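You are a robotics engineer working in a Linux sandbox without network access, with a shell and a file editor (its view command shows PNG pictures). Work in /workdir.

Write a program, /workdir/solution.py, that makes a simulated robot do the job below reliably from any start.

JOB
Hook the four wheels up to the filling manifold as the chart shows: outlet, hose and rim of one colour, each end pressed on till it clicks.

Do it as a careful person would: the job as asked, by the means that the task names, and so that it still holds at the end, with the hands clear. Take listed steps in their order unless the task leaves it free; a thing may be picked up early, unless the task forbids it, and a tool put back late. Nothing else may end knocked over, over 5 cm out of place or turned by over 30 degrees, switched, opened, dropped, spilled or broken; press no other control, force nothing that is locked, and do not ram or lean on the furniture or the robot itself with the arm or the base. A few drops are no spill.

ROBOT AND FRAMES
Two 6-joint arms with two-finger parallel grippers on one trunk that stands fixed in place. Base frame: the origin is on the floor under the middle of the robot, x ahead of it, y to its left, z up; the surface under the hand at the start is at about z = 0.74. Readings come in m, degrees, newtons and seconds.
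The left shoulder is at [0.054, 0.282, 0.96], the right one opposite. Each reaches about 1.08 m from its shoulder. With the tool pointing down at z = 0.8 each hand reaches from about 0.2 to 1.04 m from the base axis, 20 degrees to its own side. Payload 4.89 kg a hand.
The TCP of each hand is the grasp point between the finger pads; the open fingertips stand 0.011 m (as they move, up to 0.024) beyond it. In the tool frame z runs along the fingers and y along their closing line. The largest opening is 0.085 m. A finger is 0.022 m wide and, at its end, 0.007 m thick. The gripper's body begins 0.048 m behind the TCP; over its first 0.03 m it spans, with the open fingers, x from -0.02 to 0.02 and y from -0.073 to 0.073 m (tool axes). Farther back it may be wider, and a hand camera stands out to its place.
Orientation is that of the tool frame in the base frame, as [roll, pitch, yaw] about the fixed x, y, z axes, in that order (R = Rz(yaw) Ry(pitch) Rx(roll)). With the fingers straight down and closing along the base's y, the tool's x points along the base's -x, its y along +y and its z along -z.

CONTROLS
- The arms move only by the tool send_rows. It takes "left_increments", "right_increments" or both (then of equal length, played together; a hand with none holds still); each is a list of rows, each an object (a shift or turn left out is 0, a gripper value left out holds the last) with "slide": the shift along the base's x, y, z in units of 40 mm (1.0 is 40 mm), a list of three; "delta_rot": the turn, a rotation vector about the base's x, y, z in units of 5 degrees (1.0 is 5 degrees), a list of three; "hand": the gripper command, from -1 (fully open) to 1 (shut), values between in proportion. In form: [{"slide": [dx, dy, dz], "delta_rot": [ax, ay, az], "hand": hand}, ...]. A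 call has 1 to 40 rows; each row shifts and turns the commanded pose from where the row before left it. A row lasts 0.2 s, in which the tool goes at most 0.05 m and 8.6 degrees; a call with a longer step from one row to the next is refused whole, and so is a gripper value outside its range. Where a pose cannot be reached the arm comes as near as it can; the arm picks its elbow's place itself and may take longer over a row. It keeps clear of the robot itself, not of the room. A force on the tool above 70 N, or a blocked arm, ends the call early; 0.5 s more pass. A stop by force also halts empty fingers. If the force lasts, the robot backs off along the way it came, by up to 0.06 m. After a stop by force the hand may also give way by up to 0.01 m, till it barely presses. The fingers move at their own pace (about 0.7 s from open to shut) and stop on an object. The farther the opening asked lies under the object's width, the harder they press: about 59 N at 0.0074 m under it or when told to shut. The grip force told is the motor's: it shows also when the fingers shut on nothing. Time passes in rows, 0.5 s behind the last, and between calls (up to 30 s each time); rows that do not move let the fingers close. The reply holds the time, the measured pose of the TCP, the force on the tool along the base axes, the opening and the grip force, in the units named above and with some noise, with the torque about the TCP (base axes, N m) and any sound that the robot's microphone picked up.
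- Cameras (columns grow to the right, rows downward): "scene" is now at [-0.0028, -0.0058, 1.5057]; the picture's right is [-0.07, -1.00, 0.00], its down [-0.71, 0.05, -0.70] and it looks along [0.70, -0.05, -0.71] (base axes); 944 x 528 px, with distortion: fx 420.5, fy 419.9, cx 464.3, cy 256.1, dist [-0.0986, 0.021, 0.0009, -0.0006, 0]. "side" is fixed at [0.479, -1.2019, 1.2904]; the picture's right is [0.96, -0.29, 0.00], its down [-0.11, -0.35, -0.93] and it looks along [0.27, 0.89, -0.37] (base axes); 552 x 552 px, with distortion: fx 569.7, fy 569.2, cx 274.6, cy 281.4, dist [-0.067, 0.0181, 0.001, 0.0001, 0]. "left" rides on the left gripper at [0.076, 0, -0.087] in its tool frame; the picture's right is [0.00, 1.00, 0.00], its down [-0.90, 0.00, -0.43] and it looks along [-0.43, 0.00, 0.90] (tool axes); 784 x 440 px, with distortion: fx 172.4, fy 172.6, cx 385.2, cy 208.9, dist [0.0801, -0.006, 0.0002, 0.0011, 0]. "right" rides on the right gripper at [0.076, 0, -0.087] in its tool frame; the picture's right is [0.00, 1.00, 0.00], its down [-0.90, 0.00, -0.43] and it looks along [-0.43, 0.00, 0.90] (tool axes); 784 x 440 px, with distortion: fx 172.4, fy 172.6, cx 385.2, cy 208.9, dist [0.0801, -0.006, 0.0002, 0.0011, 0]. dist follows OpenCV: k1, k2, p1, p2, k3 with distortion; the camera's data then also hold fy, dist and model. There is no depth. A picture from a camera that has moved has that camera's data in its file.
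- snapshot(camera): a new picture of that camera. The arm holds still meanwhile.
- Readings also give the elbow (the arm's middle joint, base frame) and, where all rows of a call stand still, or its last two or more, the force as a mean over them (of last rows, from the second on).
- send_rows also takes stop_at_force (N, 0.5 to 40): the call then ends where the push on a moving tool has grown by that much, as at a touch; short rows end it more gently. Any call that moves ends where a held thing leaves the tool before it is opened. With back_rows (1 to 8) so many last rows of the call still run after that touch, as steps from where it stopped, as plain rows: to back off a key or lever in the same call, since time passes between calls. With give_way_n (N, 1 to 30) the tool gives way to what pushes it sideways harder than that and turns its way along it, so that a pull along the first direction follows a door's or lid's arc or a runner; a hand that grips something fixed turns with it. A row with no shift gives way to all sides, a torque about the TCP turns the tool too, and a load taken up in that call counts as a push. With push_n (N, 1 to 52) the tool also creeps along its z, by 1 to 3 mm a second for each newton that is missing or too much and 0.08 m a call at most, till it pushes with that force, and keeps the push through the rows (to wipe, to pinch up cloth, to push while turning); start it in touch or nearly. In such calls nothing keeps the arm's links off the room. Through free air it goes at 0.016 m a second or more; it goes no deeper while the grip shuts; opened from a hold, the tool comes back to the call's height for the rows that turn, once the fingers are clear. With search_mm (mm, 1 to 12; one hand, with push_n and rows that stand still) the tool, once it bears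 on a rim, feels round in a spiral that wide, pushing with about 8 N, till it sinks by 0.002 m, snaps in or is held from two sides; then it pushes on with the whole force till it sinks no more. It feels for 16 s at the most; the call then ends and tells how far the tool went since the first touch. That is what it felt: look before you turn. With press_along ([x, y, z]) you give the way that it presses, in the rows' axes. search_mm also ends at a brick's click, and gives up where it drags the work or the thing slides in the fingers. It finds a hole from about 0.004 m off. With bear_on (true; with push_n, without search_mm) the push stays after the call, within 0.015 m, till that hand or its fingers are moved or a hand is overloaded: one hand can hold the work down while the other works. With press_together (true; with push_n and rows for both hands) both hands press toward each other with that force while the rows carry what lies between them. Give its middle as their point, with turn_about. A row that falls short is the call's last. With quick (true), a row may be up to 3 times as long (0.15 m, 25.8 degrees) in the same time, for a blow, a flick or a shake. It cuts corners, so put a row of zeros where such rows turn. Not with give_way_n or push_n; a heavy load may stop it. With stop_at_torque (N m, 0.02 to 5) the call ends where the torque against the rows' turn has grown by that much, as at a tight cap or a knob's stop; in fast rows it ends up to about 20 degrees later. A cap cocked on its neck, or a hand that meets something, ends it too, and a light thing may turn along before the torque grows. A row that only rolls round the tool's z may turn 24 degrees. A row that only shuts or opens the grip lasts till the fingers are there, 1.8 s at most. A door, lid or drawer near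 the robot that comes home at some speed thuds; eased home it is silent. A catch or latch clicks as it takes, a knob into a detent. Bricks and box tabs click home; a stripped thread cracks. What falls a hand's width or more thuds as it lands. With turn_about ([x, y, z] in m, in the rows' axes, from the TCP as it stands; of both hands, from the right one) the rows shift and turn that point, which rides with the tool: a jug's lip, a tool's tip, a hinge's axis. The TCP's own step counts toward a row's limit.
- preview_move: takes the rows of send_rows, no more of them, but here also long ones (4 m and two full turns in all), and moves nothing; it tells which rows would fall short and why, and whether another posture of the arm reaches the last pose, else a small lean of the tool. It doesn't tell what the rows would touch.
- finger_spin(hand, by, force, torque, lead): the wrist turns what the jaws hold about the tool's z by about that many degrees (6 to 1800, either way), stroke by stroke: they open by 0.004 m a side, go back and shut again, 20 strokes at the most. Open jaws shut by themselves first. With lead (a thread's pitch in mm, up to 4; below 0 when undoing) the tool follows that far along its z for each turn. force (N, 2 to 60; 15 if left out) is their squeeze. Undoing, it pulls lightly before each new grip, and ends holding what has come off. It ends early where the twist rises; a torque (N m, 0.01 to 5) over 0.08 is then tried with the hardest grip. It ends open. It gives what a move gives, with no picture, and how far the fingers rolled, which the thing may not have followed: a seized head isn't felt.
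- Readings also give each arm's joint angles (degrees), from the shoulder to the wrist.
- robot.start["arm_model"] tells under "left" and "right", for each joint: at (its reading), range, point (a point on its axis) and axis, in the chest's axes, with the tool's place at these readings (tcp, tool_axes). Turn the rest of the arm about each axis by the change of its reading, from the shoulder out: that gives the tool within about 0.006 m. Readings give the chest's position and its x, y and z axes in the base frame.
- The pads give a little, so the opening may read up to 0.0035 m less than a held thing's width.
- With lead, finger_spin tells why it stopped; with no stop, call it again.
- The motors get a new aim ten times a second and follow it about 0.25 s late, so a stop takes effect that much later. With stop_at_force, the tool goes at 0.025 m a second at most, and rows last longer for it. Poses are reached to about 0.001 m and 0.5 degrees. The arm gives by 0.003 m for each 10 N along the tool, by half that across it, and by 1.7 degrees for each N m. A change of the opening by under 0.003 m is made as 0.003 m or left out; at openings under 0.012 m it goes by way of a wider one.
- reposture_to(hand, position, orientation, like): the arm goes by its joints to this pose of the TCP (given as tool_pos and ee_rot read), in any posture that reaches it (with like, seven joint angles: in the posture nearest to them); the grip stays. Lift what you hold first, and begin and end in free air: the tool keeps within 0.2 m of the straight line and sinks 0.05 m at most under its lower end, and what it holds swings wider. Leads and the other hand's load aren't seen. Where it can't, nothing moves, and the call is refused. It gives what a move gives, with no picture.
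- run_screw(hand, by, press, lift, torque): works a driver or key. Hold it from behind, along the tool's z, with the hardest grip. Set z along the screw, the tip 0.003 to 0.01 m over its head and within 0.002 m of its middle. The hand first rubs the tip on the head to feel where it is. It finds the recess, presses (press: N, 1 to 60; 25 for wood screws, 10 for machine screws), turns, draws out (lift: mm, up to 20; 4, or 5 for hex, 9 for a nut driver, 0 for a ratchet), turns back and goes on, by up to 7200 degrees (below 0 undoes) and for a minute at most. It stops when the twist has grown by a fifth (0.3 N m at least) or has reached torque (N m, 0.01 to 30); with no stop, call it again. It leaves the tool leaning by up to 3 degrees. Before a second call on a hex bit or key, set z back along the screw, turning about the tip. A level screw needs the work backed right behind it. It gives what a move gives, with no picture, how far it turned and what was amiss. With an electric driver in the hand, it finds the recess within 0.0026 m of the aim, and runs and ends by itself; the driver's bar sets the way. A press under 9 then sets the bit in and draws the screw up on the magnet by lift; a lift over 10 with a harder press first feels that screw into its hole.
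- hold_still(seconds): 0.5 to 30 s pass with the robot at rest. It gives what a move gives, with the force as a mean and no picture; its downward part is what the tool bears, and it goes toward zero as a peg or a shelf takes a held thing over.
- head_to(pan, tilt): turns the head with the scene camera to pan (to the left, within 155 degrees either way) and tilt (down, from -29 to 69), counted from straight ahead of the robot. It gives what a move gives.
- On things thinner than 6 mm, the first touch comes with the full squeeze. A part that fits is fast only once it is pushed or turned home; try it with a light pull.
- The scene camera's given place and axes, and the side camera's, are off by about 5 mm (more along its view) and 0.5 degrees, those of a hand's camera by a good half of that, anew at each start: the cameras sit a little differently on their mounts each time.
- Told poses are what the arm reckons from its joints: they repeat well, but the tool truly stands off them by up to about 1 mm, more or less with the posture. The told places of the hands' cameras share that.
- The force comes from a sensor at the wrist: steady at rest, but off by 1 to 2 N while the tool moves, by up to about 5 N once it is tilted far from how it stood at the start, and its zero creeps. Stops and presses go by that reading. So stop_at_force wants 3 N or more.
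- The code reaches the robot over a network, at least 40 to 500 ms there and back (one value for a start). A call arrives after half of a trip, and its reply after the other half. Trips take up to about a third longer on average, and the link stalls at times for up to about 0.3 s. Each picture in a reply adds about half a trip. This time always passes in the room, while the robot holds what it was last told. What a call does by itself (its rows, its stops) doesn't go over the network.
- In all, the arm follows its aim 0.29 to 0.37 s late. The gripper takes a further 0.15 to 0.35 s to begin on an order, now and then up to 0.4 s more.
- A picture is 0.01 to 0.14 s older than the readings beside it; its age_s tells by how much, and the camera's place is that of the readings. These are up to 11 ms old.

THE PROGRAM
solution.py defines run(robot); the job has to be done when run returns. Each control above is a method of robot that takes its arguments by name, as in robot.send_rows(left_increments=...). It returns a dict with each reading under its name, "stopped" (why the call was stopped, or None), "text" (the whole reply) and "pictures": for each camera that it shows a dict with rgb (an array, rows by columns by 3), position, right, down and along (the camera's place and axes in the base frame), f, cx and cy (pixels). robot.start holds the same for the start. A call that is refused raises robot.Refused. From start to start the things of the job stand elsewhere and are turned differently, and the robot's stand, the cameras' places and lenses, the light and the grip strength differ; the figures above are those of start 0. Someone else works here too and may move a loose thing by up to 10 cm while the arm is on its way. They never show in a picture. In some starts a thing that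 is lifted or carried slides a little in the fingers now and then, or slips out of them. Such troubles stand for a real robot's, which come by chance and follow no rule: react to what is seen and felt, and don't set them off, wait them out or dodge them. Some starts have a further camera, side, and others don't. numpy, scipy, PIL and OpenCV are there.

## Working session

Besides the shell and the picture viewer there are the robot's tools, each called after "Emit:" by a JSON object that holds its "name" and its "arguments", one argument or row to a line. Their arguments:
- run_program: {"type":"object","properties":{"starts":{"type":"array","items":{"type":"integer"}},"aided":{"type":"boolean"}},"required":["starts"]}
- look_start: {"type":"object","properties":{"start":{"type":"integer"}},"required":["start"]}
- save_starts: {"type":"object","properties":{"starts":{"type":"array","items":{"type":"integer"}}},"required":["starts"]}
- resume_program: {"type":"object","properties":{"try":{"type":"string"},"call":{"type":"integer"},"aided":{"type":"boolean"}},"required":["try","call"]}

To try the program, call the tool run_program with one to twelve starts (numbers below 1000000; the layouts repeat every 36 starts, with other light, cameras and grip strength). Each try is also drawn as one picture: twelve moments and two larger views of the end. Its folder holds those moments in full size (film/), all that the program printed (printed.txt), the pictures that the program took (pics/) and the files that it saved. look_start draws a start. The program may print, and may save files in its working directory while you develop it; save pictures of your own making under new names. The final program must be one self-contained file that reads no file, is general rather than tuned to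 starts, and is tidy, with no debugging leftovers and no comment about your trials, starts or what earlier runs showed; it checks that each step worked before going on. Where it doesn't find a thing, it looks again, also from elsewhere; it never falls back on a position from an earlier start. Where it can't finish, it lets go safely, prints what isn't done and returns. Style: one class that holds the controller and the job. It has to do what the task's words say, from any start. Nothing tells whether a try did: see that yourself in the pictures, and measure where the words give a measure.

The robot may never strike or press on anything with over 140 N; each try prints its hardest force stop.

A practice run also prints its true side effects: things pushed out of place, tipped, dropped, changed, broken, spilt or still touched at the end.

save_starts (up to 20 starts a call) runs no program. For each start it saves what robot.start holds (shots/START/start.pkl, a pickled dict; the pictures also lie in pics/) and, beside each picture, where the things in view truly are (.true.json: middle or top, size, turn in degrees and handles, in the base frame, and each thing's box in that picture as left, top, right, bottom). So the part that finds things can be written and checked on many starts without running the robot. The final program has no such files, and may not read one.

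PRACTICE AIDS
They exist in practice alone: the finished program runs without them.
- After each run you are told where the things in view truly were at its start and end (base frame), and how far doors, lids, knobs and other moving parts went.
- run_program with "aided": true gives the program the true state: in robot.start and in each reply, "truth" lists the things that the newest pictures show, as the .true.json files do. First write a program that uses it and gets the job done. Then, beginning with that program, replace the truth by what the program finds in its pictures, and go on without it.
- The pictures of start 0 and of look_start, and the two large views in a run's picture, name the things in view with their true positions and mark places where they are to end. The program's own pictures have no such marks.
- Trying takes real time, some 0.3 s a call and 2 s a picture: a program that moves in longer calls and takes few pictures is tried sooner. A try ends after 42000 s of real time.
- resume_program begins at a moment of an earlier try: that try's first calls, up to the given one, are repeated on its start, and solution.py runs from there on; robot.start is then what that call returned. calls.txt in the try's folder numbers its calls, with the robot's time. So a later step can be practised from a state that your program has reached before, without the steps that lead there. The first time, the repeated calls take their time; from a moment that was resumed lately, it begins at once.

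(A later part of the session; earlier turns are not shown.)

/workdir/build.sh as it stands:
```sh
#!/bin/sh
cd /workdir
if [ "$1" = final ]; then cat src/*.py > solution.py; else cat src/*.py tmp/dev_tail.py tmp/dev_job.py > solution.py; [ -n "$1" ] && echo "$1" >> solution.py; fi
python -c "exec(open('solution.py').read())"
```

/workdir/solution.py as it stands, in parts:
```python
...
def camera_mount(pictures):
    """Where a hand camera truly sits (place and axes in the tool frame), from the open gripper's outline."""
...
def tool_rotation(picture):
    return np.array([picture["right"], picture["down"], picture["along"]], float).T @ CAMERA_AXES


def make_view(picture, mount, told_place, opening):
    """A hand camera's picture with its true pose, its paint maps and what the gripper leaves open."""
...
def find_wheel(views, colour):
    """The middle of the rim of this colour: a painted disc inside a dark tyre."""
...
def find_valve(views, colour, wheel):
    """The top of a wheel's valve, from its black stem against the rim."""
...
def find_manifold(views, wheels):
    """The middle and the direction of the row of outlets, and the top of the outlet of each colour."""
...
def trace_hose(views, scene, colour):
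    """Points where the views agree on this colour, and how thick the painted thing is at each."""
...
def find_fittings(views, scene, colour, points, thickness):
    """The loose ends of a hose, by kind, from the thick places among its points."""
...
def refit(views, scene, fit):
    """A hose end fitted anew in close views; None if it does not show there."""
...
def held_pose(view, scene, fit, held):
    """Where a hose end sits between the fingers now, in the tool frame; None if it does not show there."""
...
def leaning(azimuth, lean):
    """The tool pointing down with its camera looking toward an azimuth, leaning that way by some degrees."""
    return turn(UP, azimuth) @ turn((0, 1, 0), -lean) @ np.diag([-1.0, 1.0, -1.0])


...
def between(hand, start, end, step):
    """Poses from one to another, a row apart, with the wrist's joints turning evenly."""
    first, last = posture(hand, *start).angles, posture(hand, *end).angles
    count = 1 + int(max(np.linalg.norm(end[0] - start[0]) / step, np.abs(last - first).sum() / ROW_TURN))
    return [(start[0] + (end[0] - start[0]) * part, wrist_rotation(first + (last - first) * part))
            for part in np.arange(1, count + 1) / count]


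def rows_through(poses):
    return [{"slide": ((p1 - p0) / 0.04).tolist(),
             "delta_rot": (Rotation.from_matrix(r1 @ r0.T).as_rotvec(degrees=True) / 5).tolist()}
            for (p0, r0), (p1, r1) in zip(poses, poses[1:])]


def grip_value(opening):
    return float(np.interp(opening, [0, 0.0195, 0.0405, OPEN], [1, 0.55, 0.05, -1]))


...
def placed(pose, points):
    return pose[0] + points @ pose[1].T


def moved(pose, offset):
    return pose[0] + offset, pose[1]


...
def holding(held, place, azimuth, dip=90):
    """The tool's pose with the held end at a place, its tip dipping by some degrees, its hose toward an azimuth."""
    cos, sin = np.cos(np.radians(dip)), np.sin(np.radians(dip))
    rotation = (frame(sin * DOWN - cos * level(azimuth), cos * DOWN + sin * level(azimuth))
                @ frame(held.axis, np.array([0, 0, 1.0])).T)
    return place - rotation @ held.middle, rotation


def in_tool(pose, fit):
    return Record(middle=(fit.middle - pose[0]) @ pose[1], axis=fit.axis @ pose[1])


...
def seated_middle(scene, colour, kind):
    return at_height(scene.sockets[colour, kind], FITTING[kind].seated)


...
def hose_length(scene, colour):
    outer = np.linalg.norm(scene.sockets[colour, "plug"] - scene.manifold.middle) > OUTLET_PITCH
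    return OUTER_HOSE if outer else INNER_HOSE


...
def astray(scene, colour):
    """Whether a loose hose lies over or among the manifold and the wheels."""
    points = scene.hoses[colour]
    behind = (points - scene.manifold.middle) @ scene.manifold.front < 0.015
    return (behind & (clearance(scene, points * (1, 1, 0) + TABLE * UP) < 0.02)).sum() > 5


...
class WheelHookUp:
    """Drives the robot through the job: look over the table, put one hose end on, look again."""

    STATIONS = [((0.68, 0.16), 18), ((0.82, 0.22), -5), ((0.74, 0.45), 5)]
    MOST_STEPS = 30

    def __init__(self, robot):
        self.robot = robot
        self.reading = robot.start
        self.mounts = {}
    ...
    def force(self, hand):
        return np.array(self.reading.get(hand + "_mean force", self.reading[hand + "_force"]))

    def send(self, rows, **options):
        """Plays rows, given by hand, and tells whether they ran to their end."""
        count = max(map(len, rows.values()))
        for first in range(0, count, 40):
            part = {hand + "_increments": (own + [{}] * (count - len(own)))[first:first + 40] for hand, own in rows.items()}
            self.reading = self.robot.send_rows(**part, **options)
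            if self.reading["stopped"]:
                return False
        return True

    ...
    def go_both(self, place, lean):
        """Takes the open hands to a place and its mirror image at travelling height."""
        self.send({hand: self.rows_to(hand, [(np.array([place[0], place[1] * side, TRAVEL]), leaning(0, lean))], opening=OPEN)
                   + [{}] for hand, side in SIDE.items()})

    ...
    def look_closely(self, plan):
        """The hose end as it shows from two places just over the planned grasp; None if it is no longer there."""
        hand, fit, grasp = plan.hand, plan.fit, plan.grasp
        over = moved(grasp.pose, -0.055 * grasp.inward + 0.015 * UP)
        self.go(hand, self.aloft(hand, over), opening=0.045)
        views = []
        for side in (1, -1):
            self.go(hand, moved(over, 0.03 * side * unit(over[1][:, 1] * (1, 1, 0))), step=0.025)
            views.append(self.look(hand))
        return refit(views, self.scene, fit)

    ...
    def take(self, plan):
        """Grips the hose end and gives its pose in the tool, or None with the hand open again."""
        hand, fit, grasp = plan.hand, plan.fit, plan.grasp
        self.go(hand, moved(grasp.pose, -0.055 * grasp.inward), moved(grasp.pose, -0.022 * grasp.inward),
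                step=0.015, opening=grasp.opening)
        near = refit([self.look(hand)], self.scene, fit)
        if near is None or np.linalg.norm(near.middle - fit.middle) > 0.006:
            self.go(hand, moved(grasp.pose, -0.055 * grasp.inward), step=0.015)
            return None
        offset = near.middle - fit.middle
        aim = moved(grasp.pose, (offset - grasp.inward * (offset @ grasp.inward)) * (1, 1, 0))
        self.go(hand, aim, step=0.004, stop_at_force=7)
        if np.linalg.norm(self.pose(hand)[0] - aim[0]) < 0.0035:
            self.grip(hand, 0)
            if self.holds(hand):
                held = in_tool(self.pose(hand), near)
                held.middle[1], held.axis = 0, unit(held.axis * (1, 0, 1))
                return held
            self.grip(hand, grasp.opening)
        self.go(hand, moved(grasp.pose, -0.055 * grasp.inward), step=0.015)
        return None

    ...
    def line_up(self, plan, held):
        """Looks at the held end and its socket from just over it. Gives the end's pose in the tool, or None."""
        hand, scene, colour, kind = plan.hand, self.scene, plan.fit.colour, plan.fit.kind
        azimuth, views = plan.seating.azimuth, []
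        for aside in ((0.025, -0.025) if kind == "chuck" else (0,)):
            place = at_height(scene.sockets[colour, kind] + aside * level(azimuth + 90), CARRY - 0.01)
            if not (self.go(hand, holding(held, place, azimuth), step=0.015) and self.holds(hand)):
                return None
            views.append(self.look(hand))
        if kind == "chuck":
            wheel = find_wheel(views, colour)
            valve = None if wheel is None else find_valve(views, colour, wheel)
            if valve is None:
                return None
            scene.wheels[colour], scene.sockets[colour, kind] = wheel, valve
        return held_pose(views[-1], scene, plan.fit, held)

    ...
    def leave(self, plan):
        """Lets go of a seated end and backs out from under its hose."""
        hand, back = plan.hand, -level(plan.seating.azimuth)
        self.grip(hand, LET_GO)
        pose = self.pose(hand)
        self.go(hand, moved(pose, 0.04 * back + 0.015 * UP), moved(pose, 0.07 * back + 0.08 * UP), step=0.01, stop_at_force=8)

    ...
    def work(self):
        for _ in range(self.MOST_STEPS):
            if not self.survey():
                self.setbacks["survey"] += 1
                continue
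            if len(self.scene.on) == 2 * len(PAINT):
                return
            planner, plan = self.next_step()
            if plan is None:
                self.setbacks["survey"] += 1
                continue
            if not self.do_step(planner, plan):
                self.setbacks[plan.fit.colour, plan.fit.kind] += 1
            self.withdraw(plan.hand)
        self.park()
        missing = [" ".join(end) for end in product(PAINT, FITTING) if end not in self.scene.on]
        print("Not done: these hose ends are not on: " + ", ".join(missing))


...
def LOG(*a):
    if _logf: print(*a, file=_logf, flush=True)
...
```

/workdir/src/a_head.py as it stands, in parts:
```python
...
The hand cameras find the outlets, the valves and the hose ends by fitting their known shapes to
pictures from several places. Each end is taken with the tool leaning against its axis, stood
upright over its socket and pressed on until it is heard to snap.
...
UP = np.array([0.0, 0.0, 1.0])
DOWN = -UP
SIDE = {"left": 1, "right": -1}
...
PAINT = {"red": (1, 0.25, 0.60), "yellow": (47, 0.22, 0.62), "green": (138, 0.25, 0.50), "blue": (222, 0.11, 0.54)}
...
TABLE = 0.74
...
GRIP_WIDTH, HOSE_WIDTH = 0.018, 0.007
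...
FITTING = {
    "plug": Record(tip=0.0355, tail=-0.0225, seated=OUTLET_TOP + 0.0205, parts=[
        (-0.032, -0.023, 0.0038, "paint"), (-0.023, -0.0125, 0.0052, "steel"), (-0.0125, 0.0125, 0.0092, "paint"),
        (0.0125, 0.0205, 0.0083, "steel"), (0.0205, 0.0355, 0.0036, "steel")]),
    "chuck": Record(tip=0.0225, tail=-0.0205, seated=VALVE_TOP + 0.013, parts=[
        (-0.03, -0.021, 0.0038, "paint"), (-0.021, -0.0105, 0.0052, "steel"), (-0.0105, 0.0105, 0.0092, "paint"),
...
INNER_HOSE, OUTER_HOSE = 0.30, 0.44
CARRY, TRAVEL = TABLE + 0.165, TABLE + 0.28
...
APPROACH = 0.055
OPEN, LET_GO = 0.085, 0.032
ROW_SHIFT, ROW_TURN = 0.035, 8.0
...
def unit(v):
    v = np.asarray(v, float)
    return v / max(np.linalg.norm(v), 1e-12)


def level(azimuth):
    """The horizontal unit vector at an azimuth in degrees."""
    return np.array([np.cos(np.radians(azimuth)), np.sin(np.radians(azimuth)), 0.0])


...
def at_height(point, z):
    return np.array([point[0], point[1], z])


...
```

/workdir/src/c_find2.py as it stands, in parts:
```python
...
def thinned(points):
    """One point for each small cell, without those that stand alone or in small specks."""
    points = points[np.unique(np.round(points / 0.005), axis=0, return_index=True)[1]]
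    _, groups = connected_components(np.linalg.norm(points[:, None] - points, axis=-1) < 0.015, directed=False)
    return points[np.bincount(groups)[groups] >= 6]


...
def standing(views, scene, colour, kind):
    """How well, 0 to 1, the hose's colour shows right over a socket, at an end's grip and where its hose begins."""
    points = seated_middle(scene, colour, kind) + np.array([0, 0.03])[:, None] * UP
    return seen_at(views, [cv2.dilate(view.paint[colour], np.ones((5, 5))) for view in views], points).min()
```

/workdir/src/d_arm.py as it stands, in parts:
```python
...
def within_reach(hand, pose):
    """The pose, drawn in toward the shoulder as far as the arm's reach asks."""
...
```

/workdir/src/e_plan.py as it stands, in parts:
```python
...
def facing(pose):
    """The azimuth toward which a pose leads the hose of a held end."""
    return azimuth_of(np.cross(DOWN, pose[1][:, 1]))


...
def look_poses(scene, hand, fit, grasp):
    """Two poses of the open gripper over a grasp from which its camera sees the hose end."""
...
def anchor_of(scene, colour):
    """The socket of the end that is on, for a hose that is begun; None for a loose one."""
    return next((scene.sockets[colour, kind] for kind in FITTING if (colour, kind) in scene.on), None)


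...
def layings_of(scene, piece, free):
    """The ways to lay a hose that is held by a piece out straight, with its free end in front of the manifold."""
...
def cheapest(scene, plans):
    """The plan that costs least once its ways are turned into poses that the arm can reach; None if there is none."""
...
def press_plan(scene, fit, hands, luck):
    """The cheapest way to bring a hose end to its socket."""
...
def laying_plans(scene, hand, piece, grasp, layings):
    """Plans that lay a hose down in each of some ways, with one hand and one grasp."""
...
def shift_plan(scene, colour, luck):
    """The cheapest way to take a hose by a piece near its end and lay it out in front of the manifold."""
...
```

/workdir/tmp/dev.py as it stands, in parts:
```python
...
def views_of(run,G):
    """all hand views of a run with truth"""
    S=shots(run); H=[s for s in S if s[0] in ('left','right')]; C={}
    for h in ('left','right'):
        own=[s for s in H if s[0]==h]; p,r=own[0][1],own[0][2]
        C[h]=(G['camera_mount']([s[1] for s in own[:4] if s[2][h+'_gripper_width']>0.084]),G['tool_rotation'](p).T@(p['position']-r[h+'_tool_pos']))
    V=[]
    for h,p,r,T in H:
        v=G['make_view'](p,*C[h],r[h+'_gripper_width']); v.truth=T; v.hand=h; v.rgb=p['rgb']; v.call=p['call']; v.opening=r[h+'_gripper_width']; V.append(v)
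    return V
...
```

```bash
cd /workdir && cat > src/f_job.py <<'EOF'

# ---------------------------------------------------------------- the job

class WheelHookUp:
    """Drives the robot through the job: look over the table, put one hose end on, look again."""

    STATIONS = [((0.68, 0.16), 18), ((0.82, 0.22), -5), ((0.74, 0.45), 5)]
    FURTHER_STATIONS = [((0.82, 0.4), -10), ((0.75, 0.13), 0), ((0.6, 0.32), 25)]
    MOST_STEPS = 30

    def __init__(self, robot):
        self.robot = robot
        self.reading = robot.start
        self.mounts = {}
        self.told_places = {}
        for hand in SIDE:
            picture = robot.start["pictures"][hand]
            self.told_places[hand] = (picture["position"] - self.pose(hand)[0]) @ tool_rotation(picture)
        self.scene = Record(manifold=None, wheels={}, sockets={}, on=set(), hoses={}, ends={})
        self.setbacks = Counter()
        self.random = np.random.default_rng(0)

    # ---- moving and feeling

    def pose(self, hand):
        return (np.array(self.reading[hand + "_tool_pos"]),
                Rotation.from_euler("xyz", self.reading[hand + "_ee_rot"], degrees=True).as_matrix())

    def width(self, hand):
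        return self.reading[hand + "_gripper_width"]

    def force(self, hand):
        return np.array(self.reading.get(hand + "_mean force", self.reading[hand + "_force"]))

    def send(self, rows, **options):
        """Plays rows, given by hand, and tells whether they ran to their end."""
        count = max(map(len, rows.values()))
        for first in range(0, count, 40):
            part = {hand + "_increments": (own + [{}] * (count - len(own)))[first:first + 40] for hand, own in rows.items()}
            self.reading = self.robot.send_rows(**part, **options)
            if self.reading["stopped"]:
                return False
        return True

    def rows_to(self, hand, poses, step=ROW_SHIFT, opening=None):
        path = [self.pose(hand)]
        for pose in poses:
            path += between(hand, path[-1], pose, step)
        rows = rows_through(path) + [{}]
        if opening is not None:
            rows[0]["hand"] = grip_value(opening)
        return rows

    def go(self, hand, *poses, step=ROW_SHIFT, opening=None, **options):
        return self.send({hand: self.rows_to(hand, poses, step, opening)}, **options)

    def shift(self, hand, offset):
        """Moves the hand's aim by a small offset, whatever it presses on."""
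        count = 1 + int(np.linalg.norm(offset) / 0.005)
        return self.send({hand: [{"slide": (offset / count / 0.04).tolist()}] * count + [{}] * 3})

    def grip(self, hand, opening):
        self.send({hand: [{"hand": grip_value(opening)}]})

    def holds(self, plan):
        return abs(self.width(plan.hand) - (HOSE_WIDTH - 0.001 if plan.fit.kind == "hose" else GRIP_WIDTH + 0.001)) < 0.0028

    def travel_height(self):
        """A height for the hands that is clear of the arches of the hoses."""
        finished = [colour for colour in PAINT if all((colour, kind) in self.scene.on for kind in FITTING)]
        return TABLE + 0.28 + 0.08 * any(hose_length(self.scene, colour) == OUTER_HOSE for colour in finished)

    def aloft(self, hand, pose):
        return within_reach(hand, (at_height(pose[0], max(self.travel_height(), pose[0][2])), pose[1]))

    def go_both(self, place, lean):
        """Takes the open hands to a place and its mirror image at travelling height."""
        poses = {hand: self.aloft(hand, (np.array([place[0], place[1] * side, 0]), leaning(0, lean))) for hand, side in SIDE.items()}
        self.send({hand: self.rows_to(hand, [pose], opening=OPEN) for hand, pose in poses.items()})

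    def withdraw(self, hand):
        """Lifts the empty hand out of the work, slipping aside if a hose has caught on it, and takes it to its own side."""
        for azimuth in (180, 90 * SIDE[hand], -90 * SIDE[hand]):
            if self.go(hand, self.aloft(hand, self.pose(hand)), stop_at_force=5):
                break
            self.go(hand, moved(self.pose(hand), 0.03 * DOWN + 0.07 * level(azimuth)), stop_at_force=5)
        self.go(hand, self.aloft(hand, (np.array([0.68, 0.22 * SIDE[hand], 0]), leaning(0, 15))))

    # ---- looking

    def picture(self, hand):
        return self.robot.snapshot(camera=hand)["pictures"][hand]

    def look(self, hand):
        return make_view(self.picture(hand), self.mounts[hand], self.told_places[hand], self.width(hand))

    def look_round(self, stations):
        """The views of both hands from some stations, which shift a little once something has gone amiss."""
        pictures = {hand: [] for hand in SIDE}
        for place, lean in stations:
            aside = self.random.uniform((-0.05, -0.01), (0.01, 0.05)) if self.setbacks else 0
            self.go_both(np.array(place) + aside, lean)
            for hand in SIDE:
                pictures[hand].append(self.picture(hand))
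        self.mounts = self.mounts or {hand: camera_mount(pictures[hand]) for hand in SIDE}
        return [make_view(picture, self.mounts[hand], self.told_places[hand], OPEN) for hand in SIDE for picture in pictures[hand]]

    def survey(self):
        """Looks over the table, from further places if anything is missing, and tells whether the sockets were found."""
        views = self.look_round(self.STATIONS)
        found = self.find_sockets(views)
        if not (found and self.find_hoses(views, sure=False)):
            views += self.look_round(self.FURTHER_STATIONS)
            found = self.find_sockets(views)
            if found:
                self.find_hoses(views, sure=True)
        self.go_both((0.6, 0.6), 0)
        return found

    def find_sockets(self, views):
        scene = self.scene
        for colour in PAINT:
            wheel = find_wheel(views, colour)
            if wheel is None:
                return False
            if (colour, "chuck") not in scene.on or np.linalg.norm(wheel - scene.wheels[colour]) > 0.012:
                valve = find_valve(views, colour, wheel)
                if valve is None:
                    return False
                scene.wheels[colour], scene.sockets[colour, "chuck"] = wheel, valve
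        scene.manifold = scene.manifold or find_manifold(views, scene.wheels)
        if scene.manifold:
            scene.sockets.update({(colour, "plug"): top for colour, top in scene.manifold.outlets.items()})
        return scene.manifold is not None

    def find_hoses(self, views, sure):
        """Traces the hoses and tells whether every end shows, loose or on. When sure, ends that came off are struck."""
        scene, complete = self.scene, True
        scene.ends = {}
        for colour in sorted(PAINT, key=lambda colour: colour == "yellow"):
            points, thickness = trace_hose(views, scene, colour)
            scene.hoses[colour] = thinned(points)
            loose = find_fittings(views, scene, colour, points, thickness)
            for kind in FITTING:
                if (colour, kind) in scene.on and standing(views, scene, colour, kind) < (0.7 if kind in loose else 0.3):
                    complete = False
                    if sure:
                        scene.on.remove((colour, kind))
                if (colour, kind) not in scene.on:
                    if kind in loose:
                        scene.ends[colour, kind] = loose[kind]
                    else:
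                        complete = False
        return complete

    def look_closely(self, plan):
        """The hose end as it shows from two places just over the planned grasp; None if it is no longer there."""
        hand, views = plan.hand, []
        for pose in look_poses(self.scene, hand, plan.fit, plan.grasp):
            if not views:
                self.go(hand, self.aloft(hand, pose))
            if not self.go(hand, pose, step=0.02):
                return None
            views.append(self.look(hand))
        return refit(views, self.scene, plan.fit) if views else None

    # ---- handling a hose

    def take(self, plan):
        """Grips a hose end or a piece of hose and gives its pose in the tool, or None with the hand open again."""
        hand, fit, grasp = plan.hand, plan.fit, plan.grasp
        before = moved(grasp.pose, -APPROACH * grasp.inward)
        self.go(hand, within_reach(hand, moved(before, max(self.pose(hand)[0][2] - before[0][2], 0) * UP)), opening=grasp.opening)
        if self.go(hand, before, step=0.015) and self.go(hand, moved(grasp.pose, -0.022 * grasp.inward), stop_at_force=6):
            near = fit if fit.kind == "hose" else refit([self.look(hand)], self.scene, fit)
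            if near and np.linalg.norm(near.middle - fit.middle) < 0.006:
                offset = near.middle - fit.middle
                aim = moved(grasp.pose, (offset - grasp.inward * (offset @ grasp.inward)) * (1, 1, 0))
                self.go(hand, aim, step=0.004, stop_at_force=7)
                if np.linalg.norm(self.pose(hand)[0] - aim[0]) < 0.003:
                    self.grip(hand, 0.002 * (fit.kind == "hose"))
                    if self.holds(plan):
                        held = in_tool(self.pose(hand), near)
                        held.middle[1], held.axis = 0, unit(held.axis * (1, 0, 1))
                        return held
                    self.grip(hand, grasp.opening)
        self.go(hand, before, step=0.015)
        return None

    def carry(self, plan, way_out=()):
        """Lifts what is held and brings it near its place, minding the pull of a hose that lies or is on."""
        hand = plan.hand
        tied = {} if anchor_of(self.scene, plan.fit.colour) is None else {"stop_at_force": 9}
        return (self.go(hand, *way_out, *plan.lift, stop_at_force=7) and self.holds(plan)
                and self.go(hand, *plan.carry, step=0.018, **tied) and self.holds(plan))

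    def set_down(self, hand, pose):
        """Lowers what is held to a pose, or until it touches, and lets go of it."""
        self.go(hand, pose, stop_at_force=4)
        self.grip(hand, LET_GO)
        self.go(hand, moved(self.pose(hand), 0.04 * UP), step=0.01)

    def retrace(self, plan):
        """Takes what is held back along the way it came and lets go of it there."""
        way = [moved(plan.grasp.pose, -0.02 * plan.grasp.inward + 0.01 * UP)] + plan.lift + plan.carry
        passed = np.argmin([np.linalg.norm(pose[0] - self.pose(plan.hand)[0]) for pose in way])
        self.go(plan.hand, *way[:max(passed, 1)][::-1], stop_at_force=9)
        self.set_down(plan.hand, moved(plan.grasp.pose, 0.003 * UP))

    def give_back(self, plan, held):
        """Lays a hose whose end did not go on out on the table again, or only opens the hand if the end is lost."""
        hand, scene, pose = plan.hand, self.scene, self.pose(plan.hand)
        if not self.holds(plan):
            self.grip(hand, LET_GO)
            return
        piece = Record(colour=plan.fit.colour, kind=plan.fit.kind, middle=placed(pose, held.middle), beyond=0.012)
        grasp = Record(pose=pose, held=held, slant=plan.grasp.slant, cost=0)
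        back = cheapest(scene, laying_plans(scene, hand, piece, grasp, layings_of(scene, piece, plan.landing)))
        if back and self.carry(back):
            self.set_down(hand, back.goal)
        else:
            self.retrace(plan)

    def line_up(self, plan, held):
        """Looks at the held end and its socket from just over it. Gives the end's pose in the tool, or None."""
        hand, scene, colour, kind = plan.hand, self.scene, plan.fit.colour, plan.fit.kind
        azimuth, views = plan.seating.azimuth, []
        for aside in ((0.025, -0.025) if kind == "chuck" else (0,)):
            place = at_height(scene.sockets[colour, kind] + aside * level(azimuth + 90), CARRY - 0.01)
            if not (self.go(hand, holding(held, place, azimuth), step=0.012) and self.holds(plan)):
                return None
            views.append(self.look(hand))
        if kind == "chuck" and not self.sight_valve(views, colour, level(azimuth)):
            return None
        return held_pose(views[-1], scene, plan.fit, held)

    def sight_valve(self, views, colour, ahead):
        """Corrects a valve's place by close views, which tell little of its distance. False if its wheel has moved."""
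        wheel = find_wheel(views, colour)
        valve = None if wheel is None else find_valve(views, colour, wheel)
        if valve is None:
            return False
        offset = valve - self.scene.sockets[colour, "chuck"]
        self.scene.sockets[colour, "chuck"] = valve - ahead * np.clip(offset @ ahead, -0.005, 0.005)
        if np.linalg.norm(offset) > 0.015:
            self.scene.wheels[colour] = wheel
            return False
        return True

    def press_on(self, plan, held):
        """Sets the held end into its socket, feeling for it if need be, and presses ever harder until it snaps."""
        hand, colour, kind = plan.hand, plan.fit.colour, plan.fit.kind
        seated = holding(held, seated_middle(self.scene, colour, kind), plan.seating.azimuth)
        entry = self.scene.sockets[colour, kind][2] + FITTING[kind].tip - FITTING[kind].seated

        def above():
            return self.pose(hand)[0][2] - seated[0][2]

        if not (self.go(hand, moved(seated, (entry + 0.03) * UP), step=0.012)
                and self.go(hand, moved(seated, (entry + 0.004) * UP), stop_at_force=5)):
            return False
        self.send({hand: [{}] * 3})
        free = self.force(hand)
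        self.go(hand, moved(seated, 0.002 * UP), step=0.002, stop_at_force=8)
        if above() > ENTERED:
            self.send({hand: [{}] * 5}, push_n=10, search_mm=6, press_along=DOWN.tolist())
        for _ in range(25):
            load = self.force(hand) - free
            if "snap" in self.reading["text"] or load[2] > (15 if above() > ENTERED + 0.001 else 55) or above() < -0.006:
                break
            self.shift(hand, 0.003 * DOWN + 0.0002 * load * (1, 1, 0))
        snapped = "snap" in self.reading["text"]
        for _ in range(6):
            load = self.force(hand) - free
            if np.linalg.norm(load) < 3:
                break
            self.shift(hand, load * (0.0002, 0.0002, 0.0005))
        if not snapped:
            self.go(hand, moved(self.pose(hand), (entry + 0.03 - above()) * UP), stop_at_force=12)
        return snapped

    def leave(self, plan):
        """Lets go of a seated end and backs out from under its hose."""
        hand, back = plan.hand, -level(plan.seating.azimuth)
        self.grip(hand, LET_GO)
        pose = self.pose(hand)
        self.go(hand, moved(pose, 0.04 * back + 0.015 * UP), moved(pose, 0.07 * back + 0.08 * UP), stop_at_force=8)

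    # ---- the job

    def luck(self, task):
        """A source of random extra costs, so that a task that went amiss is tried in another way."""
        return lambda: self.random.uniform(0, min(self.setbacks[task], 3))

    def next_plan(self):
        """What to do next: hoses are finished one by one, the inner ones first; one that lies badly is laid anew."""
        scene, ranks = self.scene, {}
        unfinished = [colour for colour in PAINT if any((colour, kind) not in scene.on for kind in FITTING)]
        inner = [colour for colour in unfinished if hose_length(scene, colour) == INNER_HOSE]
        for colour in unfinished:
            rank = -30 if anchor_of(scene, colour) is not None else 0 if colour in inner else 12
            ranks.update({end: rank for end in scene.ends if end[0] == colour})
            ranks[colour, "hose"] = -15 if rank > 0 and inner and astray(scene, colour) else rank + 5
        best = Record(rank=np.inf, plan=None)
        for rank, task in sorted((rank + self.setbacks[task] * (2 + self.setbacks[task]), task) for task, rank in ranks.items()):
            if rank < best.rank:
                plan = (press_plan(scene, scene.ends[task], SIDE, self.luck(task)) if task in scene.ends
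                        else shift_plan(scene, task[0], self.luck(task)))
                if plan and rank + plan.cost < best.rank:
                    best = Record(rank=rank + plan.cost, plan=plan)
        return best.plan

    def lay_anew(self, plan):
        if self.take(plan):
            if self.carry(plan, [moved(plan.grasp.pose, -0.03 * plan.grasp.inward + 0.01 * UP)]):
                self.set_down(plan.hand, plan.goal)
            elif self.holds(plan):
                self.retrace(plan)

    def put_on(self, plan):
        """Takes a hose end and presses it on. Tells whether it snapped home."""
        end = plan.fit.colour, plan.fit.kind
        fit = self.look_closely(plan)
        plan = fit and press_plan(self.scene, fit, [plan.hand], self.luck(end))
        held = plan and self.take(plan)
        if not held:
            return False
        if not self.carry(plan, [moved(plan.grasp.pose, -0.03 * plan.grasp.inward + 0.01 * UP)]):
            if self.holds(plan):
                self.retrace(plan)
            return False
        for _ in range(2):
            seen = self.line_up(plan, held)
            if not seen:
                break
            held = seen
            if self.press_on(plan, held):
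                self.scene.on.add(end)
                self.leave(plan)
                return True
        self.give_back(plan, held)
        return False

    def work(self):
        for _ in range(self.MOST_STEPS):
            plan = self.survey() and self.next_plan()
            if len(self.scene.on) == len(PAINT) * len(FITTING):
                return
            if not plan:
                self.setbacks["survey"] += 1
                continue
            if plan.fit.kind == "hose":
                self.lay_anew(plan)
            if plan.fit.kind == "hose" or not self.put_on(plan):
                self.setbacks[plan.fit.colour, plan.fit.kind] += 1
            if self.width(plan.hand) < LET_GO - 0.01:
                self.grip(plan.hand, LET_GO)
            self.withdraw(plan.hand)
        self.go_both((0.6, 0.6), 0)
        missing = [" ".join(end) for end in product(PAINT, FITTING) if end not in self.scene.on]
        print("Not done: these hose ends are not on: " + ", ".join(missing))


def run(robot):
    WheelHookUp(robot).work()
EOF
sed -i 's/^CARRY, TRAVEL = .*/CARRY = TABLE + 0.165\nENTERED = 0.008/' src/a_head.py
cat > tmp/dev_job.py <<'EOF'


def _brief(p):
    if not p: return None
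    s='%s %s %s cost %.1f | grasp c%.1f slant %d open %.3f az %.0f at %s'%(p.hand,p.fit.colour,p.fit.kind,p.cost,p.grasp.cost,p.grasp.slant,getattr(p.grasp,'opening',0),facing(p.grasp.pose),p.fit.middle.round(2))
    if p.seating: return s+' | seat az %.0f c%.1f | hang %s land %s'%(p.seating.azimuth,p.seating.cost,len(p.lift)>1,p.landing[:2].round(2))
    return s+' beyond %.2f | hang %s to %s az %.0f'%(p.fit.beyond,len(p.lift)>1,p.goal[0].round(2),facing(p.goal))
def _fit(f): return f and '%s %s m%.2f'%(f.middle.round(4),f.axis.round(2),getattr(f,'misfit',0))
def _truth(job,colour,kind):
    t=getattr(job.robot,'truth',{}).get(colour+(' hose plug' if kind=='plug' else ' valve chuck'))
    return t and (t['centre'],t['tilt'])
def _centre(f,kind): return f.middle+f.axis*(FITTING[kind].tip+FITTING[kind].tail)/2
def _wrap(name,after):
    f=getattr(WheelHookUp,name)
    def g(self,*a,**k):
        if name not in('next_plan','find_hoses'): LOG(' >',name)
        r=f(self,*a,**k); after(self,r,*a); return r
    setattr(WheelHookUp,name,g)
def _wrapf(name,after):
    f=globals()[name]
    def g(*a,**k):
        t=_tm.process_time(); r=f(*a,**k); after(r,_tm.process_time()-t,*a); return r
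    globals()[name]=g
def _side(job):
    if FILM: job.robot.snapshot(camera='side' if 'side' in job.robot.start['pictures'] else 'scene')
def _surveyed(job,r):
    LOG('SURVEY',r,'on',' '.join(c[0]+k[0] for c,k in sorted(job.scene.on)),dict(job.setbacks))
    for (c,k),f in job.scene.ends.items(): LOG('    end',c,k,_fit(f),'centre',_centre(f,k).round(3),_truth(job,c,k))
    job._n=getattr(job,'_n',0)+1; _pk.dump(job.scene,open('scene%02d.pkl'%job._n,'wb')); _side(job)
def _lined(job,r,plan,held):
    LOG('LINED',_fit(held),'->',_fit(r),'socket',job.scene.sockets[plan.fit.colour,plan.fit.kind])
    if r:
        p,R=job.pose(plan.hand); LOG('    centre',(p+R@_centre(r,plan.fit.kind)).round(4),_truth(job,plan.fit.colour,plan.fit.kind))
    _side(job)
FILM=False
_wrap('survey',_surveyed)
_wrapf('press_plan',lambda r,t,s,f,*a:LOG('    plan %.1fs'%t,f.colour,f.kind,_brief(r)))
_wrapf('shift_plan',lambda r,t,s,c,*a:LOG('    plan %.1fs'%t,c,'shift',_brief(r)))
_wrapf('standing',lambda r,t,v,s,c,k:r<0.9 and LOG('    standing',c,k,round(r,2)))
_wrap('find_hoses',lambda j,r,*a:r or LOG('INCOMPLETE',len(a[0]),[c+' '+k for c in PAINT for k in FITTING if (c,k) not in j.scene.on and (c,k) not in j.scene.ends]))
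_wrap('next_plan',lambda j,r:LOG('STEP',j._n if hasattr(j,'_n') else 0,_brief(r)))
_wrap('look_closely',lambda j,r,p:LOG('CLOSE',_fit(r),r and _centre(r,r.kind).round(4),_truth(j,p.fit.colour,p.fit.kind)))
_wrap('take',lambda j,r,p:(LOG('TAKE',_fit(r),j.width(p.hand)),_side(j)))
_wrap('carry',lambda j,r,*a:(LOG('CARRY',r),_side(j)))
_wrap('line_up',_lined)
_wrap('press_on',lambda j,r,*a:(LOG('PRESS',r),_side(j)))
_wrap('leave',lambda j,r,*a:_side(j))
_wrap('withdraw',lambda j,r,*a:None)
_wrap('retrace',lambda j,r,*a:LOG('RETRACED'))
_wrap('give_back',lambda j,r,*a:LOG('GAVE BACK'))
_wrap('lay_anew',lambda j,r,*a:LOG('LAID'))
_wrap('put_on',lambda j,r,*a:LOG('DONE' if r else 'FAILED'))
EOF
cat > tmp/t2.py <<'EOF'
import sys; sys.path.insert(0,'tmp')
from dev import *
exec(open('solution.py').read())
_logf=sys.stdout
for run in sys.argv[1:]:
    j=WheelHookUp.__new__(WheelHookUp); j.scene=Record(manifold=None, wheels={}, sockets={}, on=set(), hoses={}, ends={}); j.setbacks=Counter(); j.random=np.random.default_rng(0)
    print('start',run)
    if run.endswith('.pkl'): j.scene=pickle.load(open(run,'rb'))
    else:
        V=views_of('runs/009_start'+run,globals())[2:8]
        j.find_sockets(V); j.find_hoses(V,sure=False); pickle.dump(j.scene,open('tmp/scene%s.pkl'%run,'wb'))
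    p=j.next_plan()
    if p and p.seating: print('   looks',[(q[0]-p.grasp.pose[0]).round(3) for q in look_poses(j.scene,p.hand,p.fit,p.grasp)])
EOF
./build.sh && python tmp/t2.py 0 1 2 3 6 12 15 17 24 26 30 31 2>&1 | cut -c1-200
```

```text
start 0
    plan 0.4s blue chuck right blue chuck cost 6.0 | grasp c0.1 slant 45 open 0.036 az 92 at [ 0.73 -0.43  0.75] | seat az 90 c0.0 | hang True land [ 0.71 -0.01]
    plan 0.6s blue plug left blue plug cost 5.1 | grasp c4.2 slant 65 open 0.036 az -90 at [ 0.72 -0.08  0.75] | seat az -110 c0.0 | hang False land [ 0.73 -0.24]
    plan 0.1s yellow chuck None
    plan 1.5s yellow plug left yellow plug cost 4.7 | grasp c0.6 slant 55 open 0.036 az -93 at [0.76 0.4  0.75] | seat az 60 c0.0 | hang False land [0.74 0.15]
STEP 0 left yellow plug cost 4.7 | grasp c0.6 slant 55 open 0.036 az -93 at [0.76 0.4  0.75] | seat az 60 c0.0 | hang False land [0.74 0.15]
   looks [array([0.042, 0.038, 0.07 ]), array([-0.038,  0.042,  0.07 ])]
start 1
    plan 0.3s blue chuck right blue chuck cost 8.2 | grasp c3.3 slant 45 open 0.036 az 92 at [ 0.73 -0.48  0.75] | seat az 100 c0.0 | hang True land [ 0.71 -0.11]
    plan 0.4s blue plug right blue plug cost 3.0 | grasp c2.3 slant 45 open 0.027 az -89 at [ 0.72 -0.14  0.75] | seat az -80 c0.0 | hang False land [ 0.71 -0.33]
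    plan 0.4s yellow chuck right yellow chuck cost 6.1 | grasp c1.9 slant 45 open 0.036 az 98 at [ 0.74 -0.02  0.75] | seat az 90 c0.0 | hang True land [0.72 0.12]
    plan 0.8s yellow plug right yellow plug cost 1.6 | grasp c0.1 slant 45 open 0.036 az -83 at [0.7  0.32 0.75] | seat az 120 c0.0 | hang False land [0.71 0.07]
STEP 0 right yellow plug cost 1.6 | grasp c0.1 slant 45 open 0.036 az -83 at [0.7  0.32 0.75] | seat az 120 c0.0 | hang False land [0.71 0.07]
   looks [array([0.039, 0.005, 0.07 ]), array([-0.039, -0.005,  0.07 ])]
start 2
    plan 0.3s blue chuck right blue chuck cost 9.2 | grasp c4.9 slant 55 open 0.027 az 92 at [ 0.74 -0.41  0.75] | seat az 100 c0.0 | hang True land [ 0.72 -0.02]
    plan 0.3s blue plug left blue plug cost 4.2 | grasp c3.2 slant 65 open 0.027 az -88 at [ 0.73 -0.07  0.75] | seat az -90 c0.3 | hang False land [ 0.73 -0.28]
    plan 0.6s yellow chuck right yellow chuck cost 5.2 | grasp c0.6 slant 55 open 0.036 az 95 at [0.72 0.04 0.75] | seat az 90 c0.0 | hang True land [0.7  0.16]
    plan 0.7s yellow plug right yellow plug cost 1.6 | grasp c0.1 slant 45 open 0.036 az -85 at [0.69 0.38 0.75] | seat az 110 c0.0 | hang False land [0.7  0.13]
STEP 0 right yellow plug cost 1.6 | grasp c0.1 slant 45 open 0.036 az -85 at [0.69 0.38 0.75] | seat az 110 c0.0 | hang False land [0.7  0.13]
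   looks [array([ 0.043, -0.036,  0.07 ]), array([-0.036, -0.043,  0.07 ])]
start 3
    plan 3.2s green shift left green hose cost 5.8 | grasp c0.0 slant 90 open 0.036 az -146 at [0.79 0.07 0.78] beyond 0.16 | hang False to [ 0.75 -0.08  0.77] az -90
STEP 0 left green hose cost 5.8 | grasp c0.0 slant 90 open 0.036 az -146 at [0.79 0.07 0.78] beyond 0.16 | hang False to [ 0.75 -0.08  0.77] az -90
start 6
INCOMPLETE 6 ['red chuck']
    plan 3.5s red shift left red hose cost 6.1 | grasp c1.7 slant 65 open 0.036 az -149 at [0.98 0.02 0.81] beyond 0.06 | hang False to [ 0.67 -0.29  0.77] az 90
STEP 0 left red hose cost 6.1 | grasp c1.7 slant 65 open 0.036 az -149 at [0.98 0.02 0.81] beyond 0.06 | hang False to [ 0.67 -0.29  0.77] az 90
start 12
    plan 2.2s red shift right red hose cost 5.3 | grasp c0.1 slant 90 open 0.036 az -56 at [ 0.68 -0.25  0.76] beyond 0.06 | hang True to [0.67 0.24 0.77] az -89
STEP 0 right red hose cost 5.3 | grasp c0.1 slant 90 open 0.036 az -56 at [ 0.68 -0.25  0.76] beyond 0.06 | hang True to [0.67 0.24 0.77] az -89
start 15
    plan 1.4s green shift right green hose cost 4.0 | grasp c0.7 slant 90 open 0.036 az -63 at [ 0.71 -0.01  0.74] beyond 0.06 | hang True to [0.7  0.13 0.78] az -90
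STEP 0 right green hose cost 4.0 | grasp c0.7 slant 90 open 0.036 az -63 at [ 0.71 -0.01  0.74] beyond 0.06 | hang True to [0.7  0.13 0.78] az -90
start 17
    plan 0.3s blue chuck right blue chuck cost 11.5 | grasp c3.1 slant 65 open 0.027 az 92 at [ 0.73 -0.28  0.75] | seat az 40 c0.0 | hang True land [0.71 0.1 ]
    plan 0.7s blue plug left blue plug cost 1.4 | grasp c1.1 slant 45 open 0.036 az -89 at [0.72 0.06 0.75] | seat az -110 c0.0 | hang False land [ 0.72 -0.18]
    plan 0.4s yellow chuck left yellow chuck cost 5.7 | grasp c1.1 slant 45 open 0.036 az 85 at [0.73 0.14 0.75] | seat az -90 c0.0 | hang False land [ 0.75 -0.01]
    plan 0.4s yellow plug left yellow plug cost 1.9 | grasp c0.1 slant 45 open 0.036 az -94 at [0.76 0.48 0.75] | seat az 70 c0.0 | hang False land [0.73 0.24]
STEP 0 left blue plug cost 1.4 | grasp c1.1 slant 45 open 0.036 az -89 at [0.72 0.06 0.75] | seat az -110 c0.0 | hang False land [ 0.72 -0.18]
   looks [array([0.04 , 0.001, 0.07 ]), array([-0.04 , -0.001,  0.07 ])]
start 24
    plan 2.1s red shift left red hose cost 13.3 | grasp c5.2 slant 65 open 0.036 az -70 at [0.7  0.25 0.74] beyond 0.16 | hang False to [ 0.7  -0.24  0.78] az 90
STEP 0 left red hose cost 13.3 | grasp c5.2 slant 65 open 0.036 az -70 at [0.7  0.25 0.74] beyond 0.16 | hang False to [ 0.7  -0.24  0.78] az 90
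start 26
    plan 3.0s green shift right green hose cost 8.7 | grasp c2.0 slant 65 open 0.036 az 163 at [ 1.01 -0.34  0.74] beyond 0.16 | hang True to [ 0.69 -0.22  0.78] az 90
STEP 0 right green hose cost 8.7 | grasp c2.0 slant 65 open 0.036 az 163 at [ 1.01 -0.34  0.74] beyond 0.16 | hang True to [ 0.69 -0.22  0.78] az 90
start 30
    plan 2.7s green shift right green hose cost 3.6 | grasp c0.4 slant 90 open 0.036 az -144 at [0.75 0.03 0.78] beyond 0.10 | hang False to [0.67 0.12 0.77] az -90
STEP 0 right green hose cost 3.6 | grasp c0.4 slant 90 open 0.036 az -144 at [0.75 0.03 0.78] beyond 0.10 | hang False to [0.67 0.12 0.77] az -90
start 31
    plan 0.2s blue chuck right blue chuck cost 12.5 | grasp c1.9 slant 65 open 0.027 az 95 at [ 0.75 -0.42  0.75] | seat az 40 c0.0 | hang True land [ 0.72 -0.03]
    plan 0.4s blue plug left blue plug cost 8.9 | grasp c8.2 slant 65 open 0.036 az -87 at [ 0.73 -0.07  0.75] | seat az -90 c0.3 | hang False land [ 0.73 -0.28]
    plan 0.1s yellow chuck None
    plan 0.7s yellow plug right yellow plug cost 2.9 | grasp c0.1 slant 45 open 0.036 az -85 at [0.71 0.36 0.75] | seat az 120 c0.0 | hang False land [0.68 0.12]
STEP 0 right yellow plug cost 2.9 | grasp c0.1 slant 45 open 0.036 az -85 at [0.71 0.36 0.75] | seat az 120 c0.0 | hang False land [0.68 0.12]
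   looks [array([ 0.043, -0.037,  0.07 ]), array([-0.036, -0.043,  0.07 ])]
```

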